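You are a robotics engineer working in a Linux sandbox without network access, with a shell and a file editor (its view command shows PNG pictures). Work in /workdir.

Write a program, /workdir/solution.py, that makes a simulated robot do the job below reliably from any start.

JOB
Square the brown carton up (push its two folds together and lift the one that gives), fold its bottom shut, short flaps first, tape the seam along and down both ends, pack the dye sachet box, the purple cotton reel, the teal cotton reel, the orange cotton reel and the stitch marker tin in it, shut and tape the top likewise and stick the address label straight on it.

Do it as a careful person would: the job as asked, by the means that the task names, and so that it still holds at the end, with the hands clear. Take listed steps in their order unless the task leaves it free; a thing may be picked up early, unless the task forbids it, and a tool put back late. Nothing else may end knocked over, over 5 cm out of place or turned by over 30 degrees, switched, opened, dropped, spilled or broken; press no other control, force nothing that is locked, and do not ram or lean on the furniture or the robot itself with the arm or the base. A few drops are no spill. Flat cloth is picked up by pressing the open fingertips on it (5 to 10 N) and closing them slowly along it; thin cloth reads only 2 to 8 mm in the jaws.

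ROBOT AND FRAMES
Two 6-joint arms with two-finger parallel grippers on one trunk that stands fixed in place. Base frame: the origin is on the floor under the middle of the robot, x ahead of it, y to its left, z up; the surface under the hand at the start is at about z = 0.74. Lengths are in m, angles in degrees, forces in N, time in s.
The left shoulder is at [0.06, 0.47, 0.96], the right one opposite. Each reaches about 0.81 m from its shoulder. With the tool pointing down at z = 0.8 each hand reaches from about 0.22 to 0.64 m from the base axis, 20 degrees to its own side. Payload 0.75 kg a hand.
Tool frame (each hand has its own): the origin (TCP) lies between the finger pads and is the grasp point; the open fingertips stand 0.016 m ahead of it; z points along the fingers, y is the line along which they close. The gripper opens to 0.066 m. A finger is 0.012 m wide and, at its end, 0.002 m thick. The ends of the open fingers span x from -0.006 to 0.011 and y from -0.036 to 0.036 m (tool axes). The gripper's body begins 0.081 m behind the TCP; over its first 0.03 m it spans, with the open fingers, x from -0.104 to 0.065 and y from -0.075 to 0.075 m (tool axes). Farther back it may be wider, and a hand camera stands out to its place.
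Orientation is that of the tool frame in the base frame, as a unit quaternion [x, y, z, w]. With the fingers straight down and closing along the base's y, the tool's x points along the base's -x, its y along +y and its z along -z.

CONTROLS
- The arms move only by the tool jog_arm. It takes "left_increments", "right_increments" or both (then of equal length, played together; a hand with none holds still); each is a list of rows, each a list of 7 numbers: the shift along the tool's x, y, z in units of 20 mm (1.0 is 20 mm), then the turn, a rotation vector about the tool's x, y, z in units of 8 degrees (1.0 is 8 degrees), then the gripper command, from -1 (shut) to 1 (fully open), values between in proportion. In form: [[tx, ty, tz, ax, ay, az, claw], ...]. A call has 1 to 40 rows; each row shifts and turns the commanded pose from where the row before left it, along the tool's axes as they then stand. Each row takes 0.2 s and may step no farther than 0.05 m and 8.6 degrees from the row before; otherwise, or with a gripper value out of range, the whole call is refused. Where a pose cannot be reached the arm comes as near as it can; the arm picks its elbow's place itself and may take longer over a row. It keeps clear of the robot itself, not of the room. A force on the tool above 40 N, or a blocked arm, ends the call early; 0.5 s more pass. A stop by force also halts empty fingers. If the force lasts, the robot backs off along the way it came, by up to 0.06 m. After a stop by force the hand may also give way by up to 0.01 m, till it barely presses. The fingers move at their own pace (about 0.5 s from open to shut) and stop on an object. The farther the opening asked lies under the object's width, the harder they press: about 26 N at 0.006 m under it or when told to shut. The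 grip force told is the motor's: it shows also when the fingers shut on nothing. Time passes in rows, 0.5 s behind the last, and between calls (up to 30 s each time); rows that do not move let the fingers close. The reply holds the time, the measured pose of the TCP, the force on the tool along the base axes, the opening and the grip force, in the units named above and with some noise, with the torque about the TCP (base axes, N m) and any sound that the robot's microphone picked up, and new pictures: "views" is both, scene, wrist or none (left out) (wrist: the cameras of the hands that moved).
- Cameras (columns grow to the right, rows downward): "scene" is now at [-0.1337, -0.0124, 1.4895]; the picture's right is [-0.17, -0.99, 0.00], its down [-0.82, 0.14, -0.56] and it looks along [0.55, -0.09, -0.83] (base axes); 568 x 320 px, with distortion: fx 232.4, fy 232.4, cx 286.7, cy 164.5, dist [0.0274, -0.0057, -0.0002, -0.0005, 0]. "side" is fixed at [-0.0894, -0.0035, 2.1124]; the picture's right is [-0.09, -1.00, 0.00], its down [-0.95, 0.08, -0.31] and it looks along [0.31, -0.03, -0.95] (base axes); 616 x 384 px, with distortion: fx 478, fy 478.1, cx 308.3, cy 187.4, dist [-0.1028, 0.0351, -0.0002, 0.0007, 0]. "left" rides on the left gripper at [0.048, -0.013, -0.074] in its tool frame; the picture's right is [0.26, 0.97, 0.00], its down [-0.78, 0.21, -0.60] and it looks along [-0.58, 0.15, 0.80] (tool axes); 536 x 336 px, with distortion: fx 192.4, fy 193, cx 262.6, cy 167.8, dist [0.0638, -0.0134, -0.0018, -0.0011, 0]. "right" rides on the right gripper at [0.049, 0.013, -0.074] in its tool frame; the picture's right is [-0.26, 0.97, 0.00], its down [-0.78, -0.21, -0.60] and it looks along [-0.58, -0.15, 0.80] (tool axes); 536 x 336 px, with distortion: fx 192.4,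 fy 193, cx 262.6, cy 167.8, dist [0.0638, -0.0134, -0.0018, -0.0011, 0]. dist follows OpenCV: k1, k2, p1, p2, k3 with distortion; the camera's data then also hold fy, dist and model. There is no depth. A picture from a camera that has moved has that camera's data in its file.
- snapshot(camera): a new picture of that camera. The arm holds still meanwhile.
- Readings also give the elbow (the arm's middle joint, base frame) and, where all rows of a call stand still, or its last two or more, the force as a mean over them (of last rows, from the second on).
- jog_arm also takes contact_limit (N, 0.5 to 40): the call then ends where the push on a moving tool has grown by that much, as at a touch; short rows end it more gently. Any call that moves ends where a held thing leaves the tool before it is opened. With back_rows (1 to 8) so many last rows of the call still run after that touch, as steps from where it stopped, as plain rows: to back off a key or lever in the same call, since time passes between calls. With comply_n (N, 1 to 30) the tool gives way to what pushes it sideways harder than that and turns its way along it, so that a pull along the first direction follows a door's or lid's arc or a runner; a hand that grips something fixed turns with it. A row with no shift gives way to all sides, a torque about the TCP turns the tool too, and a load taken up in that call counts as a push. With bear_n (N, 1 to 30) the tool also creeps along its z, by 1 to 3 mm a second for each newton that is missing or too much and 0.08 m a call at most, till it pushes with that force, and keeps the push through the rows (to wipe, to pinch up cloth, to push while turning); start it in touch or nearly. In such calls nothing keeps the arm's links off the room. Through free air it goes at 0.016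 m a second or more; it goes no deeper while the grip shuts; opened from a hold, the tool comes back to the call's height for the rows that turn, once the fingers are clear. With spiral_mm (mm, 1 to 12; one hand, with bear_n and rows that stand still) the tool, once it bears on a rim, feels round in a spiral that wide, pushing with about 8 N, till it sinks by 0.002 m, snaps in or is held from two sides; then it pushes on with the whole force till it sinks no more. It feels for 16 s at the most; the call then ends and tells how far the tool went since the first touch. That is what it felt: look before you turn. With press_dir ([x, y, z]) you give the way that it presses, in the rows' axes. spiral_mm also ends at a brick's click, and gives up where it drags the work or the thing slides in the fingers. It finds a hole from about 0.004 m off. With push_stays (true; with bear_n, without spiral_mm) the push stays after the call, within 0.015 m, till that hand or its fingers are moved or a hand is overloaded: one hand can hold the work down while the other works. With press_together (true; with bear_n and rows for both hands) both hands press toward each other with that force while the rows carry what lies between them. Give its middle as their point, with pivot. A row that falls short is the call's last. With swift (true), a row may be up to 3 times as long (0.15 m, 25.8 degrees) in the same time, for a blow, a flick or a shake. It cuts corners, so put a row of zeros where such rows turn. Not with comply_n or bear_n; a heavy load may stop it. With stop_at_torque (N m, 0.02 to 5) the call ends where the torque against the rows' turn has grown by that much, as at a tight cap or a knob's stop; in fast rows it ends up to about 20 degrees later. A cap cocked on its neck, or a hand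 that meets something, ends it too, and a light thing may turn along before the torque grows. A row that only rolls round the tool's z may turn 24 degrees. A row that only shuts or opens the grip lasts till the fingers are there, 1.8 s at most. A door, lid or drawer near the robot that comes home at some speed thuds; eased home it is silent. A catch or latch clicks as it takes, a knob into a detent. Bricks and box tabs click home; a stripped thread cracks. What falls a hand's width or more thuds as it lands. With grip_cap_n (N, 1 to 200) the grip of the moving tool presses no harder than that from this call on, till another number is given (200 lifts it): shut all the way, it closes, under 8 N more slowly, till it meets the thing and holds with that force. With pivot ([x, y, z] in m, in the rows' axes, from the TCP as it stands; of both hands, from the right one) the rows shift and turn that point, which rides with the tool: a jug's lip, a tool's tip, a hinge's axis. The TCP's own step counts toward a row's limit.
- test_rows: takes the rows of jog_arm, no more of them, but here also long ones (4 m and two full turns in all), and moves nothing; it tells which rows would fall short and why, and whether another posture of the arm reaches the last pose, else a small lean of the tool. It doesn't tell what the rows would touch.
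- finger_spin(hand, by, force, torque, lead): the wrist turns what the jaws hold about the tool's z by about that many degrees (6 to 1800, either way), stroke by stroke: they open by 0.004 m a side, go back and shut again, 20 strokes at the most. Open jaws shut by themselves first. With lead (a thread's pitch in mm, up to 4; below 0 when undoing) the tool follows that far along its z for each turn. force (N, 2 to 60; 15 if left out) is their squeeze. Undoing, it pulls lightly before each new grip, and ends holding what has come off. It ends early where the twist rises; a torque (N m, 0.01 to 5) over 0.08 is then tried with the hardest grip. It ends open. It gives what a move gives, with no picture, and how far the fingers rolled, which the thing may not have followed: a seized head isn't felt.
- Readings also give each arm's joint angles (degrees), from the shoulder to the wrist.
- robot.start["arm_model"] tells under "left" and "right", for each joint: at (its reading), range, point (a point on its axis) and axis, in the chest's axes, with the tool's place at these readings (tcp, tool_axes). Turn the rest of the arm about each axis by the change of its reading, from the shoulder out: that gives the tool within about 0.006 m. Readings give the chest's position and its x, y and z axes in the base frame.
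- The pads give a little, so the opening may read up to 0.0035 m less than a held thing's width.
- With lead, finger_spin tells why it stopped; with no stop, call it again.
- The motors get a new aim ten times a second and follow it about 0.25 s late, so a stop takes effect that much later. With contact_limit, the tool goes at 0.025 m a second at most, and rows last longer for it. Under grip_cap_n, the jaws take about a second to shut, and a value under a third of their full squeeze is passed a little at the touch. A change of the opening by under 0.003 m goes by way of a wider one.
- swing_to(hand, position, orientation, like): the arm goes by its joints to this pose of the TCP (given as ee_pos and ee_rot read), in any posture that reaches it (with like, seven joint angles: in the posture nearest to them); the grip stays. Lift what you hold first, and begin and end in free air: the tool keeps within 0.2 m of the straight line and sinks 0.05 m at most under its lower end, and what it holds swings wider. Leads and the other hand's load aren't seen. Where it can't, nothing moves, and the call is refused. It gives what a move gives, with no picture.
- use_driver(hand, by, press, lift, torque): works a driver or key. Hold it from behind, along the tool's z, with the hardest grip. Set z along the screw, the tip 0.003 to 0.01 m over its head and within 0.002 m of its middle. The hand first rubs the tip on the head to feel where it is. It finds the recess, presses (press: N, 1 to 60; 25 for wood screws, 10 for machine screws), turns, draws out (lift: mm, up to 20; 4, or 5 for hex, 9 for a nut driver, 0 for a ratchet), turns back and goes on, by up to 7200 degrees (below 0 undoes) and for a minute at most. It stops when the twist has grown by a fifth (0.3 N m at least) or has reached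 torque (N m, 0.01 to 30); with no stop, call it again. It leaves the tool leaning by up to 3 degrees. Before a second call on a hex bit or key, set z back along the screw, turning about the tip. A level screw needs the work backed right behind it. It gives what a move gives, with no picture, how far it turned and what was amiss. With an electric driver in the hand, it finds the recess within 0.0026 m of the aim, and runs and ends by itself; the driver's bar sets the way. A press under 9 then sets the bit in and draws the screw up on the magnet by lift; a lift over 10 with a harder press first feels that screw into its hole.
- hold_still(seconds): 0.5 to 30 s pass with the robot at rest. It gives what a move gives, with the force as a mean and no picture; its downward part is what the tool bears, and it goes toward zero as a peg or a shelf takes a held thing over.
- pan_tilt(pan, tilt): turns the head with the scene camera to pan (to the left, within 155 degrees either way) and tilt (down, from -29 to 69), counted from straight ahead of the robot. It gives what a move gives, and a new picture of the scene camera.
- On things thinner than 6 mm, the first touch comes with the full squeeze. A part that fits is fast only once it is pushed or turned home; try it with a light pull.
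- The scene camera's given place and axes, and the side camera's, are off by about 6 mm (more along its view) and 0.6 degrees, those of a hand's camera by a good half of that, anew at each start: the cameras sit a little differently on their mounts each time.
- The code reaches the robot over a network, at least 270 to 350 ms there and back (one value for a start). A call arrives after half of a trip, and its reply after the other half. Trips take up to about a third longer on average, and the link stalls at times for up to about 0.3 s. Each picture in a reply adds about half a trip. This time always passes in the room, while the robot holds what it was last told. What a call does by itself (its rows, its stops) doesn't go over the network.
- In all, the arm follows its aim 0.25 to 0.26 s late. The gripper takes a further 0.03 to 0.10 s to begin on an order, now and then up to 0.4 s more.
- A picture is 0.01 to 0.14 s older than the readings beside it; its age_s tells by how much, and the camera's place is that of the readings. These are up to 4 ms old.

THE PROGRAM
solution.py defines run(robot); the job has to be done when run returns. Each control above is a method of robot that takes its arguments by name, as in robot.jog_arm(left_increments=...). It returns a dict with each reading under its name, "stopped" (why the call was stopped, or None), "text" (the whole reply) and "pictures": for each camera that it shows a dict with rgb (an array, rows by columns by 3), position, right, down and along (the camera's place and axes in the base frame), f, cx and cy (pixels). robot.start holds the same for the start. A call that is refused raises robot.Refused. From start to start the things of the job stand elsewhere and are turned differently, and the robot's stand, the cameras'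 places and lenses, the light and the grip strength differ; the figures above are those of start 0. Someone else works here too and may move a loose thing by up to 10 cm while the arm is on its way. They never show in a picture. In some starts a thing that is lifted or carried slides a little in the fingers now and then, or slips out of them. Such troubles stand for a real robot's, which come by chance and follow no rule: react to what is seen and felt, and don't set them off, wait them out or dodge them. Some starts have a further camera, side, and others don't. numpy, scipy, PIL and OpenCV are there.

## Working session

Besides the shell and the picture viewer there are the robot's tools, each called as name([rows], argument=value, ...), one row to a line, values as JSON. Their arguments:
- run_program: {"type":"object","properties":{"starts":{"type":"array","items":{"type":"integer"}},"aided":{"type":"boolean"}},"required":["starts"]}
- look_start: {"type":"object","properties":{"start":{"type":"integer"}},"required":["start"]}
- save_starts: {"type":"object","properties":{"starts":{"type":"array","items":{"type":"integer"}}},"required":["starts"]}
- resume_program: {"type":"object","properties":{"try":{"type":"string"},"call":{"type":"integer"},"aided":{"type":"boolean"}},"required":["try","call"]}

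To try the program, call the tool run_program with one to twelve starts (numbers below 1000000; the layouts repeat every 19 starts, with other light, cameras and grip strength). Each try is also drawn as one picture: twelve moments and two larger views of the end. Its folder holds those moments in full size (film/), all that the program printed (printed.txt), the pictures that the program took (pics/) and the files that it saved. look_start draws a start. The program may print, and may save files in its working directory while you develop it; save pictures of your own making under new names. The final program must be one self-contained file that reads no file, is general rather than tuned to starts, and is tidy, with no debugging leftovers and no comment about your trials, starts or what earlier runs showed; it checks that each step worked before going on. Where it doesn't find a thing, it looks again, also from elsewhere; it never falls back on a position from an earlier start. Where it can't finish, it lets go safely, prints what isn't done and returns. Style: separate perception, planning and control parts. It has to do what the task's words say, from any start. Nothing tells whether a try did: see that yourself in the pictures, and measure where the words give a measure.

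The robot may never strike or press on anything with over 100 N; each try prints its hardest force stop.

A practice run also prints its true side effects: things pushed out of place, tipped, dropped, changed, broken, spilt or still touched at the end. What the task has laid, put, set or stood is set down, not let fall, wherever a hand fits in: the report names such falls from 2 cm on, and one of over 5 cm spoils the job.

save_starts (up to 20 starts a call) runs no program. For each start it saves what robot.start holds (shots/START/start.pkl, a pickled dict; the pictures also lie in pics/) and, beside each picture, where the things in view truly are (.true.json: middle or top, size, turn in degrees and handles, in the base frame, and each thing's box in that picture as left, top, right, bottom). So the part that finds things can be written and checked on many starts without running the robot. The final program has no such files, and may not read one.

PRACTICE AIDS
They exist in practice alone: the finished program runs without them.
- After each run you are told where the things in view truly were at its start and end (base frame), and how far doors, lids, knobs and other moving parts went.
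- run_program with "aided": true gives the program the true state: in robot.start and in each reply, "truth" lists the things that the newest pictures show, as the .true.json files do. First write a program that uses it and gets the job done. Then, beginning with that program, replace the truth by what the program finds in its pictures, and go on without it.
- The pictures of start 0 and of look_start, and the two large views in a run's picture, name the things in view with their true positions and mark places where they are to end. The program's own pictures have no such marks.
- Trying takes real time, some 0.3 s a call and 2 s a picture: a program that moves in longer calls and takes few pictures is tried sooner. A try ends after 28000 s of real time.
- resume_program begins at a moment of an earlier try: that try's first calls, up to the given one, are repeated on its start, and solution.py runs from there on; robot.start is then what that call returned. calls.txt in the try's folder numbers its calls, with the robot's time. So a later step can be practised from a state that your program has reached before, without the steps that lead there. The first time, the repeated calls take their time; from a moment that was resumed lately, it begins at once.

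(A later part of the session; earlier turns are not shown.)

```bash
cd /workdir; sed -n 292,335p dev/src/5_job.py; cat dev/src/4_control.py
```

```text
        packed = bulks({other: slot(carton, other) for other in self.used})
        place = find_inside(shots, name, carton, packed)
        say("   inside", name, place is not None and (apply(inverse(carton.pose), origin(place)).round(3), round(find.score, 2)))  #DEV
        if place is None:
            return False
        ways = taking_out(name, place, toppled(shots[0], name, place), packed + carton.sides(), self.taken_from[name], self.obstacles())
        if ways is None:
            print(f"The {name} has fallen into the carton, and cannot be set down afresh.")
            self.used.append(name)
            return True
        down, aside = ways
        self.approach({"left": [Goal(pose, opening=ITEMS[name][1] + 0.012) for pose in down[:-1]]})
        arms.move(GENTLE, left=down[-1])
        self.places[name] = self.taken_from[name]
        self.take("left", name, ITEM_LOAD, 0.01)
        self.holds["left"] = replace(self.holds["left"], way=aside)
        arms.move(CAREFUL, left=down[-2::-1])
        self.put_back("left")
        return True

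    def make_room(self):
        """Moves the things that are in the way of the work, or that could not be taken for packing."""
        for _ in range(3 * len(ITEMS) if self.stations else 0):
            upright = self.carton.lower == SHUT
            open_carton = self.carton if upright else standing_carton(self.stations.pack, SHUT).with_flaps(long=SPREAD)
            busy = self.stations.busy(self.carton.bed() if self.carton.lying else None)
            transfer = Clearing(busy, self.table, self.carton.bulk(), open_carton.bulk()).next_transfer(self.places)
            if transfer is None:
                return
            name, side = transfer.name, transfer.side
            self.travel(**{other: HOME[other] for other in SIDES if other != side})
            self.pick(side, name, transfer.tilt)
            pose, _ = item_grasp(side, name, transfer.spot, transfer.tilt, self.obstacles())
            self.holds[side] = Hold(name, transfer.spot, [shift(z=0.06) @ pose, pose])
            self.put_back(side)

    def pack(self, name):
        arms = self.arms
        if name not in self.used:
            self.travel(right=HOME["right"])
            self.pick("left", name, SLOTS[name][4])
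            way = packing_way(self.carton, name)
            self.set_down("left", way, ITEMS[name][1] + 0.008)
            self.used.append(name)


# ======================================================================================
# Control
# ======================================================================================

# The joints are soft: degrees by which they give way under the arm's own weight, under
# friction, and for each newton metre that the tool exerts.
SAG = np.array([0.0, 1.68, 1.8, 5.9, 1.14, 0.0])
FRICTION = np.array([0.16, 0.21, 0.17, 0.17, 0.14, 0.12])
LOAD_FRICTION = np.array([0.0, 0.97, 0.71, 0.0, 1.3, 0.0])
SOFTNESS = np.array([0.74, 0.2, 0.2, 0.7, 0.3, 4.0])

ROW_SHIFT, ROW_TURN, CALL_ROWS = 0.02, 8.0, 40
LONGEST_ROW = (0.048, 8.3)


def lever(axes, points, place, force):
    """The torque about each joint of a force at a place."""
    return np.sum(np.cross(place - points, force) * axes, axis=1)


class Hand:
    """One arm: where it is meant to be, and the command that brings its soft joints there.

    The offsets of its joints hold everywhere. The trim, found by its readings, and the bias,
    found by touch, hold for the work at hand.
    """

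    def __init__(self, side):
        self.side = side
        self.offsets = np.zeros(6)
        self.goal = None
        self.joints = None
        self.commanded = None
        self.sense = np.zeros(6)
        self.trim = np.zeros(6)
        self.bias = np.zeros(3)
        self.load = None

    def yield_of(self, joints, goal):
        """Degrees by which each joint stays behind its command, and its band of friction."""
        pose, axes, points = chain(self.side, joints)
        weight = (1.155 * lever(axes, points, points[2], -Z) * (np.arange(6) < 2)
                  + 0.064 * lever(axes, points, points[3], -Z)
                  + lever(axes, points, points[3] + 0.1 * pose[:3, 2], -Z))
        torque = lever(axes, points, apply(pose, goal.contact), goal.push)
        if self.load is not None:
            torque += lever(axes, points, apply(pose, self.load.centre), self.load.weight * Z)
        return SOFTNESS * torque - SAG * weight, FRICTION + LOAD_FRICTION * np.abs(weight)

    def command(self, goal):
        """Makes a goal the present one and returns the pose to command for it."""
        joints = joints_for(self.side, goal.pose)
        self.sense = np.clip(self.sense + 5 * (joints - self.joints), -1, 1)
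        self.goal, self.joints = goal, joints
        behind, friction = self.yield_of(joints, goal)
        return shift(*self.bias) @ tool_pose(self.side, joints - self.offsets + behind + self.sense * friction + self.trim)


class Arms:
    """Moves both arms along paths of goals, given in true base coordinates."""

    def __init__(self, robot):
        self.robot = robot
        self.reading = robot.start
        self.hands = {side: Hand(side) for side in SIDES}
        self.sounds = []
        for side, hand in self.hands.items():
            hand.goal = Goal(self.pose(side), opening=FULL_OPENING)
            self._adopt_reading(side)

    # ---- Readings

    def read_pose(self, side):
        pose = shift(*self.reading[f"{side}_ee_pos"])
        pose[:3, :3] = Rotation.from_quat(self.reading[f"{side}_ee_rot"]).as_matrix()
        return pose

    def pose(self, side):
        """Where the TCP truly is."""
        hand = self.hands[side]
        return shift(*-hand.bias) @ tool_pose(side, joints_for(side, self.read_pose(side)) + hand.offsets)

    def goal(self, side):
        return self.hands[side].goal

    def opening(self, side):
        return self.reading[f"{side}_opening"]

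    def slack(self):
        """How much nearer to the middle between them the hands are than their goals."""
        return (apart(*(self.goal(side).pose for side in SIDES))[0] - apart(*map(self.pose, SIDES))[0]) / 2

    def snapshot(self, camera):
        """A new picture, and the joint readings of the arm that carries its camera."""
        reply = self.robot.snapshot(camera=camera)
        joints = joints_for(camera, self.read_pose(camera)) if camera in SIDES else None
        return reply["pictures"][camera], joints

    # ---- Moves

    def turn_head(self, pan, tilt):
        self._call(self.robot.pan_tilt, pan=pan, tilt=tilt)

    def wait(self, seconds):
        self._call(self.robot.hold_still, seconds=seconds)

    def swing(self, side, pose):
        """Lets the robot find its own way through free air to a pose."""
        hand = self.hands[side]
        hand.joints, hand.sense, hand.trim = joints_for(side, pose), np.zeros(6), np.zeros(6)
        target = hand.command(Goal(pose, opening=hand.goal.opening))
        self._call(self.robot.swing_to, hand=side, position=origin(target).tolist(),
                   orientation=Rotation.from_matrix(target[:3, :3]).as_quat().tolist(),
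                   like=np.insert(hand.joints, 2, 0.0).tolist())
        hand.commanded = target

    def move(self, pace=BRISK, **paths):
        """Moves one hand or both in straight lines through the given goals or poses."""
        self._play(straight_rows({side: self.goal(side) for side in paths}, {side: goals_of(side, path) for side, path in paths.items()}, pace))

    def travel(self, obstacles, **poses):
        """Moves one hand or both by their joints, round the obstacles and a hand that stays."""
        for side, hand in self.hands.items():
            if side in poses:
                hand.trim, hand.bias = np.zeros(6), np.zeros(3)
            else:
                obstacles = obstacles + hand_bulk(hand.goal.pose) + (hand.load.bulk(hand.goal.pose) if hand.load else [])
        self._play({side: joint_rows(side, self.goal(side), within_reach(side, pose), obstacles, self.hands[side].load)
                    for side, pose in poses.items()})

    def grip(self, rows=4, **openings):
        self._play({side: [replace(self.goal(side), opening=opening)] * rows for side, opening in openings.items()})

    def settle(self, *sides):
        """Trims the commands of hands in free air until they read as being at their goals."""
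        for _ in range(3):
            off = [side for side in sides if apart(self.pose(side), self.goal(side).pose)[0] > 0.0025]
            if not off:
                return
            for side in off:
                hand = self.hands[side]
                error = np.clip(hand.joints - joints_for(side, self.pose(side)), -1.5, 1.5)
                hand.trim += error
                hand.sense = np.where(np.abs(error) > 0.12, np.sign(error), hand.sense)
            self._play({side: [self.goal(side)] * 2 for side in off})

    def touch(self, **goals):
        """Lowers the hands till they stop following, and takes their goals to be at that height."""
        for side in goals:
            self.hands[side].bias = 0.004 * Z
        self.move(GENTLE, **goals)
        free = list(goals)
        for _ in range(8):
            heights = {side: origin(self.read_pose(side))[2] for side in free}
            for side in free:
                self.hands[side].bias -= 0.0025 * Z
            self._play({side: [self.goal(side)] for side in free})
            free = [side for side in free if heights[side] - origin(self.read_pose(side))[2] > 0.001]
            if not free:
                break
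        else:
            raise Failure("the fingers did not meet what they were to touch")
        for side in goals:
            hand = self.hands[side]
            hand.bias = min((hand.bias + origin(self.pose(side)) - origin(hand.goal.pose))[2], 0.006) * Z
        say("      touch", *(f"{side[0]} {1000 * self.hands[side].bias[2]:.1f}" for side in goals))  #DEV

    def _adopt_reading(self, side):
        """Takes the pose that a hand reads as its goal and command."""
        hand = self.hands[side]
        hand.bias = np.zeros(3)
        hand.goal = Goal(self.pose(side), opening=hand.goal.opening)
        hand.joints, hand.commanded = joints_for(side, hand.goal.pose), self.read_pose(side)
        hand.sense, hand.trim = np.zeros(6), np.zeros(6)

    def _call(self, control, **arguments):
        try:
            self.reading = control(**arguments)
        except self.robot.Refused as refusal:
            raise Unreachable(f"the robot refused a move ({refusal})") from refusal
        for line in self.reading["text"].splitlines():
            if line.startswith("heard:"):
                self.sounds += [sound.strip() for sound in line[len("heard:"):].split(",")]

    def _play(self, rows):
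        """Plays one goal per row for each hand, split further where the robot's limits ask for it."""
        for side, goals in rows.items():
            check_path(side, [goal.pose for goal in goals], self.hands[side].joints)
        increments = {side: [] for side in rows}
        for index in range(max(map(len, rows.values()))):
            goals = {side: path[min(index, len(path) - 1)] for side, path in rows.items()}
            spans = {side: (self.hands[side].commanded, self.hands[side].command(goal)) for side, goal in goals.items()}
            parts = int(max(np.max(np.divide(apart(*span), LONGEST_ROW)) for span in spans.values())) + 1
            for side, (start, end) in spans.items():
                stops = [blend(start, end, part / parts) for part in range(parts + 1)]
                for step in (inverse(a) @ b for a, b in itertools.pairwise(stops)):
                    claw = np.clip(2 * goals[side].opening / FULL_OPENING - 1, -1, 1)
                    increments[side].append([*origin(step) / ROW_SHIFT, *twist(step) / ROW_TURN, claw])
                self.hands[side].commanded = end
        for first in range(0, len(increments[next(iter(rows))]), CALL_ROWS):
            self._call(self.robot.jog_arm, **{f"{side}_increments": np.array(table[first:first + CALL_ROWS]).tolist()
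                                              for side, table in increments.items()})
            if self.reading["stopped"] or "out of reach" in self.reading["text"]:
                self._recover()

    def _recover(self):
        """After a move that ended early, makes both hands stay where they are."""
        reason = self.reading["stopped"] or "a pose was out of reach"
        for side in SIDES:
            self._adopt_reading(side)
        for side in SIDES:
            try:
                self.swing(side, self.goal(side).pose)
            except Unreachable:
                self._adopt_reading(side)
        raise Failure(reason.split(";")[0])
```

```bash
cd /workdir; sed -n 1,470p dev/src/3_planning.py
```

```text
# ======================================================================================
# Planning
# ======================================================================================

# The longest step and the largest turn of one row.
BRISK, STEADY, CAREFUL, GENTLE = (0.035, 7.0), (0.015, 5.0), (0.01, 3.0), (0.006, 3.0)
DOWN = aimed((0, 0, 0), -Z, -X)
HOVER = 0.11
HOME = {side: shift(0.3, 0.58 * OUTWARD[side], 1.06) @ DOWN for side in SIDES}


@dataclass(frozen=True)
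class Goal:
    """A TCP pose, the force to exert there at a point of the tool frame, and the opening.

    An opening of None keeps the one before.
    """
    pose: np.ndarray
    push: np.ndarray = field(default_factory=lambda: np.zeros(3))
    contact: np.ndarray = field(default_factory=lambda: np.zeros(3))
    opening: float | None = None

    def within(self, frame):
        """The goal in the base frame, if it is given in this frame."""
        return replace(self, pose=frame @ self.pose, push=frame[:3, :3] @ self.push)


@dataclass(frozen=True)
class Load:
    """A held thing: its weight, and its centre and outline in the tool frame."""
    weight: float
    centre: np.ndarray
    points: np.ndarray

    def bulk(self, pose):
        """Small blocks on the outline, with the tool at a pose."""
        return [Box(pose @ shift(*point), np.full(3, 0.012)) for point in self.points]


# ---- Paths ---------------------------------------------------------------------------

def path_margin(side, poses):
    """The least joint margin along a path; negative also where a joint would have to wrap round."""
    joints = np.array([joints_for(side, pose) for pose in poses])
    if len(joints) > 1 and np.abs(np.diff(joints, axis=0)).max() > 180:
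        return -180.0
    return min(joint_margin(row) for row in joints)


def check_path(side, poses, start_joints):
    """Raises unless the arm can follow the poses; it may come back from beyond its range."""
    allowed = min(0.0, joint_margin(start_joints) - 1)
    if path_margin(side, poses) < allowed or np.abs(joints_for(side, poses[0]) - start_joints).max() > 180:
        raise Unreachable(f"the {side} arm cannot reach {np.round(origin(poses[-1]), 2)}")


def goals_of(side, path):
    """A goal or a pose, or a list of them, as a list of goals."""
    goals = [goal if isinstance(goal, Goal) else Goal(goal) for goal in (path if isinstance(path, list) else [path])]
    return [replace(goal, pose=within_reach(side, goal.pose)) for goal in goals]


def straight_rows(starts, paths, pace):
    """One goal per row along straight lines; the hands pass their goals together."""
    rows = {side: [] for side in paths}
    now = dict(starts)
    for index in range(max(map(len, paths.values()))):
        ends = {}
        for side, path in paths.items():
            end = path[min(index, len(path) - 1)]
            ends[side] = replace(end, opening=now[side].opening) if end.opening is None else end
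        count = int(max(max(*np.divide(apart(now[side].pose, end.pose), pace), length(end.push - now[side].push) / 3)
                        for side, end in ends.items())) + 1
        for side, end in ends.items():
            start = now[side]
            rows[side] += [replace(end, pose=blend(start.pose, end.pose, share),
                                   push=start.push + share * (end.push - start.push),
                                   contact=end.contact if end.push.any() else start.contact)
                           for share in np.arange(1, count + 1) / count]
        now = ends
    return rows


def clearance(points, obstacles):
    return min(box.distance(points).min() for box in obstacles)


DETOURS = sorted(grid((0, -15, 15, -35, 35), (0, -8, -16, -28, -42, 12), (0, -15, 15, 35), (0,), (0, -30, 30), (0,)),
                 key=lambda detour: length(detour * (1, 1, 1, 1, 0.6, 1)))


def joint_path(side, first, last, obstacles, outline):
    """Joint angles from first to last, with the least detour that keeps the arm off the obstacles."""
    def room(joints):
        points = arm_points(side, joints, outline)
        return np.array([box.distance(points).min() for box in obstacles])

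    shares = np.linspace(0, 1, 8 + int(np.abs(last - first).max() / 8))[:, None]
    wanted = np.minimum(0.035, np.minimum(room(first) + 0.06 * shares, room(last) + 0.06 * (1 - shares)) - 0.006)
    low, high = np.min([JOINT_RANGE[0] + (0, 0, 12, 0, 0, 0), first, last], axis=0), np.max([JOINT_RANGE[1], first, last], axis=0)
    best, least = None, 0.025
    order = list(range(1, len(shares) - 1))
    for detour in DETOURS:
        path = np.clip(first + shares * (last - first) + np.minimum(1, 4 * np.minimum(shares, 1 - shares)) * detour, low, high)
        lack = 0.0
        for index in list(order):
            lack = max(lack, np.max(wanted[index] - room(path[index])))
            if lack >= least:
                order.sort(key=lambda other: abs(other - index))
                break
        else:
            best, least = path, lack - 0.002
            if least <= 0:
                break
    if best is None:
        raise Unreachable(f"the {side} arm has no free way to {np.round(origin(tool_pose(side, last)), 2)}")
    say("      lack", round(least + 0.002, 3)) if least > 0.005 else None  #DEV
    return best


def joint_rows(side, start, pose, obstacles, load=None):
    """One goal per row along a free way in the joints' space."""
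    outline = hand_points() if load is None else np.vstack([hand_points(), load.points])
    path = joint_path(side, joints_for(side, start.pose), joints_for(side, pose), obstacles, outline)
    poses = [tool_pose(side, joints) for joints in path]
    times = np.cumsum([0] + [np.max(np.divide(apart(a, b), BRISK)) for a, b in itertools.pairwise(poses)])
    ticks = np.linspace(0, times[-1], int(times[-1]) + 2)[1:-1]
    rows = np.column_stack([np.interp(ticks, times, column) for column in path.T])
    return [Goal(step, opening=start.opening) for step in [tool_pose(side, joints) for joints in rows] + [pose]]


def viewpoint(side, eye, target, roll):
    """The TCP pose with the hand's camera at eye, looking at target, rolled about that line."""
    sight = aimed(eye, np.asarray(target) - eye, X + 0.01 * Y) @ turn(Z, roll)
    return sight @ inverse(aimed(CAMERA_PLACE[side], CAMERA_AXIS[side], -X))


def calibration_poses(side, target, count=8):
    """Poses that see the target from postures as different as may be, in an order with short ways."""
    poses = []
    for x, y, z, roll in grid((0.2, 0.28, 0.36), (-0.06, 0.04, 0.14, 0.24), (0.98, 1.06), range(0, 360, 30)):
        pose = viewpoint(side, np.array([x, target[1] + y * OUTWARD[side], z]), target, roll)
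        hand, joints = apply(pose, hand_points()), joints_for(side, pose)
        easy = joint_margin(joints) > 12 and joints[2] < 135 and abs(joints[3]) < 110
        if easy and hand[:, 2].min() > 0.89 and hand[:, 0].max() < 0.5:
            poses.append(pose)
    if len(poses) < count:
        raise Unreachable(f"the {side} hand cannot look at the carton")
    joints = np.array([joints_for(side, pose) for pose in poses]) * (1, 1, 1, 1, 1, 0.5)
    home = joints_for(side, HOME[side]) * (1, 1, 1, 1, 1, 0.5)
    chosen = [np.argmin(length(joints - home))]
    while len(chosen) < count:
        chosen.append(np.argmax(length(joints[:, None] - joints[chosen]).min(axis=1)))
    order = min(itertools.permutations(chosen),
                key=lambda way: np.abs(np.diff([home, *joints[list(way)], home], axis=0)).max(axis=1).sum())
    return [poses[index] for index in order]


def lookout(side, target, eyes, obstacles, near=None):
    """The pose nearest to near that sees the target from the first of the eyes that allows one."""
    near = joints_for(side, HOME[side] if near is None else near)
    for eye in eyes:
        poses = [viewpoint(side, np.array(eye, float), target, roll) for roll in range(0, 360, 15)]
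        poses = [pose for pose in poses if joint_margin(joints_for(side, pose)) > 3
                 and clearance(apply(pose, hand_points()), obstacles) > 0.02]
        if poses:
            return min(poses, key=lambda pose: length(joints_for(side, pose) - near))
    raise Unreachable(f"the {side} hand cannot look at {np.round(target, 2)}")


# ---- Handling the carton with both hands ---------------------------------------------
# The left hand works at the carton's -x end, the right one at its +x end.

def both(goal_at, stages):
    """A path for each hand: goal_at(end, *stage) for all stages, where end is -1 or 1."""
    return {side: [goal_at(-OUTWARD[side], *stage) for stage in stages] for side in SIDES}


def between(first, second, count):
    return [blend(first, second, share) for share in np.arange(1, count + 1) / count]


def edge_goal(point, inward, tilt, push):
    """The open fingertips side by side, tilted from straight down towards inward; level, they end on the point."""
    edge = np.array([FINGER_WIDTH / 2 * (1 if tilt > 90 else -1), 0, FINGERTIP])
    point = point - edge[0] * Z
    pose = aimed(point, sin(tilt) * inward - cos(tilt) * Z, -cos(tilt) * inward - sin(tilt) * Z) @ shift(*-edge)
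    return Goal(pose, push, edge, FULL_OPENING)


def press_goal(frame, point, inward, lean, force):
    """The open fingertips side by side on something level."""
    pose = fingertips(point + FINGER_WIDTH / 2 * sin(lean) * Z, sin(lean) * inward - cos(lean) * Z, -inward)
    return Goal(pose, -force * Z, FINGERTIP * Z, FULL_OPENING).within(frame)


def flat_pull(middle, goal):
    """Where shut fingers press on the flat carton to draw a frame on its middle towards a goal, and the motion to expect.

    Drawn off its middle it turns as it goes. The turn comes first; a later pull can make up for the way.
    """
    wanted, weight, gyration = inverse(middle) @ goal, 0.3, 0.112
    points = grid(np.linspace(-0.11, 0.11, 23), np.linspace(-0.04, 0.04, 17), (0,))
    turning = np.cross(Z, points) / gyration**2
    lack, ease = np.radians(heading(wanted)) - turning @ origin(wanted), weight**-2 + length(turning)**2
    best = np.argmin(np.abs(lack) / np.sqrt(ease) + 0.02 * length(points))
    way = origin(wanted) + turning[best] * lack[best] / ease[best]
    return middle @ shift(*points[best]), middle @ placed(*way, np.degrees(turning[best] @ way)) @ inverse(middle)


def sliding_goals(start, goal, above, opening):
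    """The right hand comes from above, presses on the carton and draws a frame on its top from start to goal.

    Returns the goals of the approach, the touch, the drag and the way up.
    """
    def goal_at(frame, height, force, drag=0.0):
        press = press_goal(frame, height * Z, -X, 14, force)
        return replace(press, push=press.push + drag * unit(origin(goal) - origin(start)), opening=opening)

    return ([goal_at(start, above, 0), goal_at(start, 0.015, 0)], [goal_at(start, 0, 0)],
            [goal_at(start, 0, 10), goal_at(start, 0, 10, 5), goal_at(goal, 0, 10, 5), goal_at(goal, 0, 10), goal_at(goal, 0.012, 0)],
            [goal_at(goal, above, 0)])


SHOVE = 0.01


def fold_goals(bed, stages):
    """Holds the two outer folds of the lying tube.

    A stage gives the skew, how far the lower long wall is raised about the fold that stays on the
    table, the left hand's tilt, the squeeze, how far each hand stays out from its fold, and how far both stay above.
    The left hand bears on the table, where its fingers would jam if they slid, so the right one shoves the
    tube against them. It stays nearly upright, or its fold would slide up the fingers.
    """
    def goal_at(end, skew, raised, tilt, force, gaps=(0.0, 0.0), lift=0.0):
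        pivot = np.array([HALF_LENGTH - CARD, 0, CARD])
        folds = {-1: pivot + 2 * (HALF_LENGTH - CARD) * (sin(raised) * Z - cos(raised) * X),
                 1: pivot + 2 * (HALF_WIDTH - CARD) * (sin(skew - raised) * Z + cos(skew - raised) * X)}
        if end > 0:
            tilt, above = np.interp(skew, (50, 135), (14, 25)), np.interp(skew, (20, 50), (-0.003, -0.005))
        else:
            above = np.interp(tilt, (45, 85), (0, 0.005))
        point = folds[end] + end * gaps[end > 0] * X + (lift + above) * Z
        point[2] = max(point[2], FINGER_WIDTH * sin(tilt) + lift) - FINGER_WIDTH / 2
        weight = (2 + 0.2 * force) * Z * (end < 0 and raised == 0 and force > 0)
        return edge_goal(point, -end * X, tilt, force * unit(folds[-end] - folds[end]) - weight).within(bed @ shift(-SHOVE))
    return both(goal_at, stages)


def unfolding(skew):
    """The stages that come down beside the folds, touch the table, squeeze, and open the tube from a skew.

    Card springs back, so they go well beyond square.
    """
    tilt = np.interp(skew, (20, 35, 50, 85), (14, 20, 30, 45))
    wide, tight = (0.0, SHOVE + 0.015), (0.0, -0.005)
    bend = [(10, 0, 14, 12, tight), (10, 0, 14, 19, tight), (20, 0, 14, 14), (35, 0, 20, 9), (50, 0, 30, 6),
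            (75, 8, 50, 4), (100, 26, 75, 3), (130, 43, 90, 3), (139, 47, 90, 2)]
    return ([(0, 0, tilt, 0, wide, lift) for lift in (0.06, 0.009)], [(0, 0, tilt, 0, wide)],
            [(skew, 0, tilt, 0, wide), (skew, 0, tilt, 0, tight), (skew, 0, tilt, np.interp(skew, (20, 75), (12, 4)), tight)],
            [stage for stage in bend if stage[0] > skew + 5])


FOLD_LEAVE = [(115, 24, 75, 2), (98, 4, 52, 1), (85, 0, 45, 0, (0.012, 0.012), 0.01), (85, 0, 45, 0, (0.025, 0.035), 0.06)]


def wall_goals(stages, slack=0.0):
    """Presses the half-open fingertips on the middles of both short walls, which are felt to lie slack farther in.

    A stage gives the frame in the tube's middle, the hands' tilt in it, their squeeze and their gap.
    """
    def goal_at(end, frame, tilt, force, gap=0.0):
        return replace(edge_goal(end * (HALF_LENGTH + gap - slack) * X, -end * X, tilt, -end * force * X), opening=0.036).within(frame)
    return both(goal_at, stages)


def turning_over(start, goal, tilts, roll, force):
    """Takes the tube by its short walls, rolls it in the air and sets it down.

    Start and goal are the frames of the grip, with the hands' tilts in them. Returns the stages
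    of five parts: approach, squeeze, lift and roll, lower, let go.
    """
    unrolled = shift(*np.array([0.34, goal[1, 3], 0.98]) - origin(goal)) @ goal @ turn(X, roll)
    approach = [(shift(z=0.05) @ start, tilts[0], 0, 0.02), (start, tilts[0], 0, 0.013)]
    squeeze = [(start, tilts[0], 0), (start, tilts[0], force), (shift(z=0.02) @ start, tilts[0], force)]
    lifted = shift(z=0.1) @ start
    carry = [(frame, tilts[0], force) for frame in [lifted] + between(lifted, unrolled, 6)]
    carry += [(unrolled @ turn(X, -angle), 90, force) for angle in np.linspace(0, roll, 7)]
    lower = [(shift(z=height) @ goal, tilts[1], force) for height in (0.07, 0.015)]
    release = [(goal, tilts[1], force), (goal, tilts[1], 0), (goal, tilts[1], 0, 0.03), (shift(z=0.06) @ goal, tilts[1], 0, 0.045)]
    return approach, squeeze, carry, lower, release


def standing_up(lying, standing):
    """The open tube shears easily, so it is squeezed lightly, and along a line that tends to square it."""
    grip = turn(X, -90) @ turn(Y, (lying.skew - 90) / 8)
    return turning_over(lying.pose @ grip, standing.pose @ grip, (65, 90), 90, 6)


def turning_upright(bottom_up, upright):
    return turning_over(bottom_up.pose @ shift(z=-0.012), upright.pose @ shift(z=0.012) @ turn(X, 180), (50, 130), 180, 12)


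PINCH_OPENING = 0.058


def short_flap_goals(stages):
    """Straddles both short walls from above.

    A stage gives the rim's frame, how far the middle between the fingertips is inside of and above
    the flap's hinge, and the opening.
    """
    def goal_at(end, rim, inside, height, opening):
        point = (end * (HALF_LENGTH - CARD - inside), 0.01, height)
        return Goal(fingertips(point, sin(10) * Y - cos(10) * Z, -Y), opening=opening).within(rim)
    return both(goal_at, stages)


def short_flap_fold(rim):
    """The inner fingers sweep the flaps in and down; pinched flat to the walls, they stay folded.

    Returns the stages of the approach, the sweep and the pinch.
    """
    sweep = [(-0.03, 0.04), (0, 0.04), (0.02, 0.034), (0.034, 0.018), (0.04, -0.002), (0.032, -0.027)]
    return ([(rim, -0.075, height, PINCH_OPENING) for height in (0.09, 0.04)],
            [(rim, inside - PINCH_OPENING / 2, height, PINCH_OPENING) for inside, height in sweep],
            [(rim, 0.002, -0.027, opening) for opening in (0.05, 0.04, 0.03, 0.02, 0.01, 0, 0, 0)])


def short_flap_carry(rim, goal):
    """Returns the stages that carry the pinched carton to another rim frame, and that let it go there."""
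    lifted = [shift(z=0.015) @ frame for frame in [rim] + between(rim, goal, 10)]
    return ([(frame, 0.002, -0.027, 0) for frame in lifted + [goal]],
            [(goal, 0.002, -0.027, opening) for opening in (0.033, 0.05, 0.05)] + [(goal, 0.002, 0.03, 0.05), (goal, -0.06, 0.04, 0.05)])


FLAP_REACH = 0.057


def long_flap_place(inward, angle, reach):
    """A point in the middle plane of a long flap, and the way that it goes when the flap is folded in."""
    hinge = -(HALF_WIDTH - CARD / 2) * inward - CARD / 2 * Z
    return hinge + reach * (cos(angle) * Z + sin(angle) * inward), cos(angle) * inward - sin(angle) * Z


def long_flap_goals(rim, stages):
    """Pushes both long flaps in with the open fingertips: the left hand the one at +y.

    A stage gives the flaps' angle, the force on them, and how far the fingertips stay off the flaps
    and beyond their usual place on them.
    """
    def goal_at(end, angle, force, gap=0.0, beyond=0.0):
        point, normal = long_flap_place(end * Y, angle, FLAP_REACH + beyond)
        lean = 44 - 12 * end
        pose = fingertips(point - (0.0055 + gap) * normal + 0.6 * end * beyond * X, sin(lean) * end * Y - cos(lean) * Z, -end * Y)
        return Goal(pose, force * normal, FINGERTIP * Z, FULL_OPENING).within(rim)
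    return both(goal_at, stages)


def spreading_goals(rim, stages):
    """Pushes both long flaps out with the shut fingertips, the left hand the one at -y; the stages are as above."""
    def goal_at(end, angle, force, gap=0.0, beyond=0.0):
        point, normal = long_flap_place(-end * Y, angle, FLAP_REACH + beyond)
        pose = fingertips(point + (0.0055 + gap) * normal, -0.2 * end * Y - 0.45 * end * X - Z, -end * Y)
        return Goal(pose, -force * normal, FINGERTIP * Z, 0.0).within(rim)
    return both(goal_at, stages)


def creasing_force(angle, rest=0.0):
    """What it takes to bend a long flap from where it rests to an angle."""
    return 0.008 * min(abs(angle - rest), 8 + 0.39 * abs(angle)) / FLAP_REACH


def long_flap_fold(start):
    """The stages of the approach to flaps that stand at the start angle, of the fold, and of the way back."""
    return ([(start, 0, 0.04, 0.05), (start, 0, 0.02)],
            [(angle, creasing_force(angle, start)) for angle in np.linspace(start, 90, 14)],
            [(angle, creasing_force(max(angle, 45), 45)) for angle in range(83, 20, -10)] + [(20, 0, 0.05, 0.04)])


SPREAD = -37


def long_flap_spread():
    """The like stages for bending the upright flaps out, to make room for the hand that packs."""
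    return ([(0, 0, 0.01, 0.06), (0, 0, 0.01, 0.008)],
            [(angle, creasing_force(angle), 0, 0.008 * (1 + angle / 80)) for angle in np.linspace(0, -80, 11)],
            [(angle, creasing_force(min(angle, -42), -42)) for angle in range(-72, -20, 10)] + [(-22, 0, 0, 0.06)])


# ---- Picking and packing -------------------------------------------------------------

# Where each thing goes: along and across the carton from its middle, the height of what it stands on, and
# the hand's turn and tilt. All keep to the middle, since the short flaps sweep through the ends when they are folded.
SLOTS = {"dye sachet box": (-0.029, -0.031, 0.005, -90, -16), "purple cotton reel": (0.026, -0.043, 0.005, -90, -20),
         "teal cotton reel": (0.022, 0.012, 0.005, 68, -10), "orange cotton reel": (-0.022, 0.043, 0.005, 108, -20),
         "stitch marker tin": (0.0, 0.0275, 0.006 + REEL[2], 90, -12)}
ITEM_LOAD = Load(0.3, np.zeros(3), grid((-0.04, 0.04), (-0.025, 0.025), (0.04,)))


def item_grip(name, tilt, lean=0.0):
    """The TCP's pose in a thing's frame: from above, across its width, tilted about the line between the fingers."""
    return shift(z=max(ITEMS[name][2] - 0.018, 0.01)) @ DOWN @ turn(Y, tilt) @ turn(X, lean) @ shift(z=-FINGERTIP)


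def grasp_turns(name, lying):
    """The turns of the hand at which a thing can be taken."""
    return range(0, 360, 180 if name in TURNS else 90 if lying else 15)


def hover(pose):
    """Where the hand's camera has a thing in view before it is taken."""
    return pose @ shift(z=-HOVER)


def wide_enough(name):
    """The opening with which the fingers go round a thing."""
    return min(ITEMS[name][1] + 0.016, FULL_OPENING)


def grasp_ease(side, pose, opening, obstacles):
    """1 or more where a hand has room enough to come, take a thing and lift it; negative where it cannot."""
    margin = path_margin(side, [hover(pose), pose, shift(z=0.06) @ pose])
    if margin < 0:
        return margin
    hand = hand_points(opening)
    passed = np.vstack([apply(step, hand) for step in (pose, pose @ shift(z=-0.03), hover(pose), shift(z=0.03) @ pose, shift(z=0.06) @ pose)])
    above_table = apply(pose, hand[hand[:, 2] < -0.04])[:, 2].min() - TABLE - 0.006
    return min(min(clearance(passed, obstacles), above_table) / 0.006, margin / 4)


def item_grasp(side, name, place, tilt, obstacles, lying=False):
    """The pose that takes a thing with the most room for a hand and its joints, and its ease."""
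    poses = [place @ turn(Z, yaw) @ item_grip(name, tilt) for yaw in grasp_turns(name, lying)]
    return max(((pose, min(grasp_ease(side, pose, wide_enough(name), obstacles), 4)) for pose in poses),
               key=lambda entry: entry[1] - abs(joints_for(side, entry[0])[5]) / 400)


def slot(carton, name):
    along, across, height, yaw, _ = SLOTS[name]
    return carton.pose @ placed(along, across, height - WALL / 2 - CARD / 2, yaw)


def packing_way(carton, name):
    """The poses that take a thing from above the flaps down to its slot."""
    along, _, height, _, tilt = SLOTS[name]
    pose = slot(carton, name) @ item_grip(name, tilt)
    entry = apply(turn(Z, heading(carton.pose)), (min(0, -0.02 - along), 0, WALL + FLAP + 0.012 - height))
    return [shift(*entry) @ pose, shift(z=0.06) @ pose, pose]


def taking_out(name, place, lying, inside, spot, outside):
    """The ways down to a thing in the carton and to a spot for it on the table; None if there is no room.

    For a reel on its side, lying is its place. The hand may lean sideways to keep off the flaps.
    """
    best, least = None, -0.003
    hand = hand_points(ITEMS[name][1] + 0.012)
    for tilt in TILTS:
        pose, ease = item_grasp("left", name, spot, tilt, outside)
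        for yaw, lean in grid(grasp_turns(name, lying is not None) if ease > 0.5 else (), (0, -7, 7, -14, 14)):
            grasp = (place if lying is None else lying) @ turn(Z, yaw) @ item_grip(name, tilt, lean)
            down = [grasp @ shift(z=-back) for back in (0.18, 0.1, 0.06, 0.03, 0)]
            room = min(clearance(np.vstack([apply(step, hand) for step in down]), inside), 0.008) - abs(lean) / 5000
            if room > least and path_margin("left", down) > 0:
                best, least = (down, [shift(z=0.06) @ pose, pose]), room
    say("      take out room", round(least, 4))  #DEV
```

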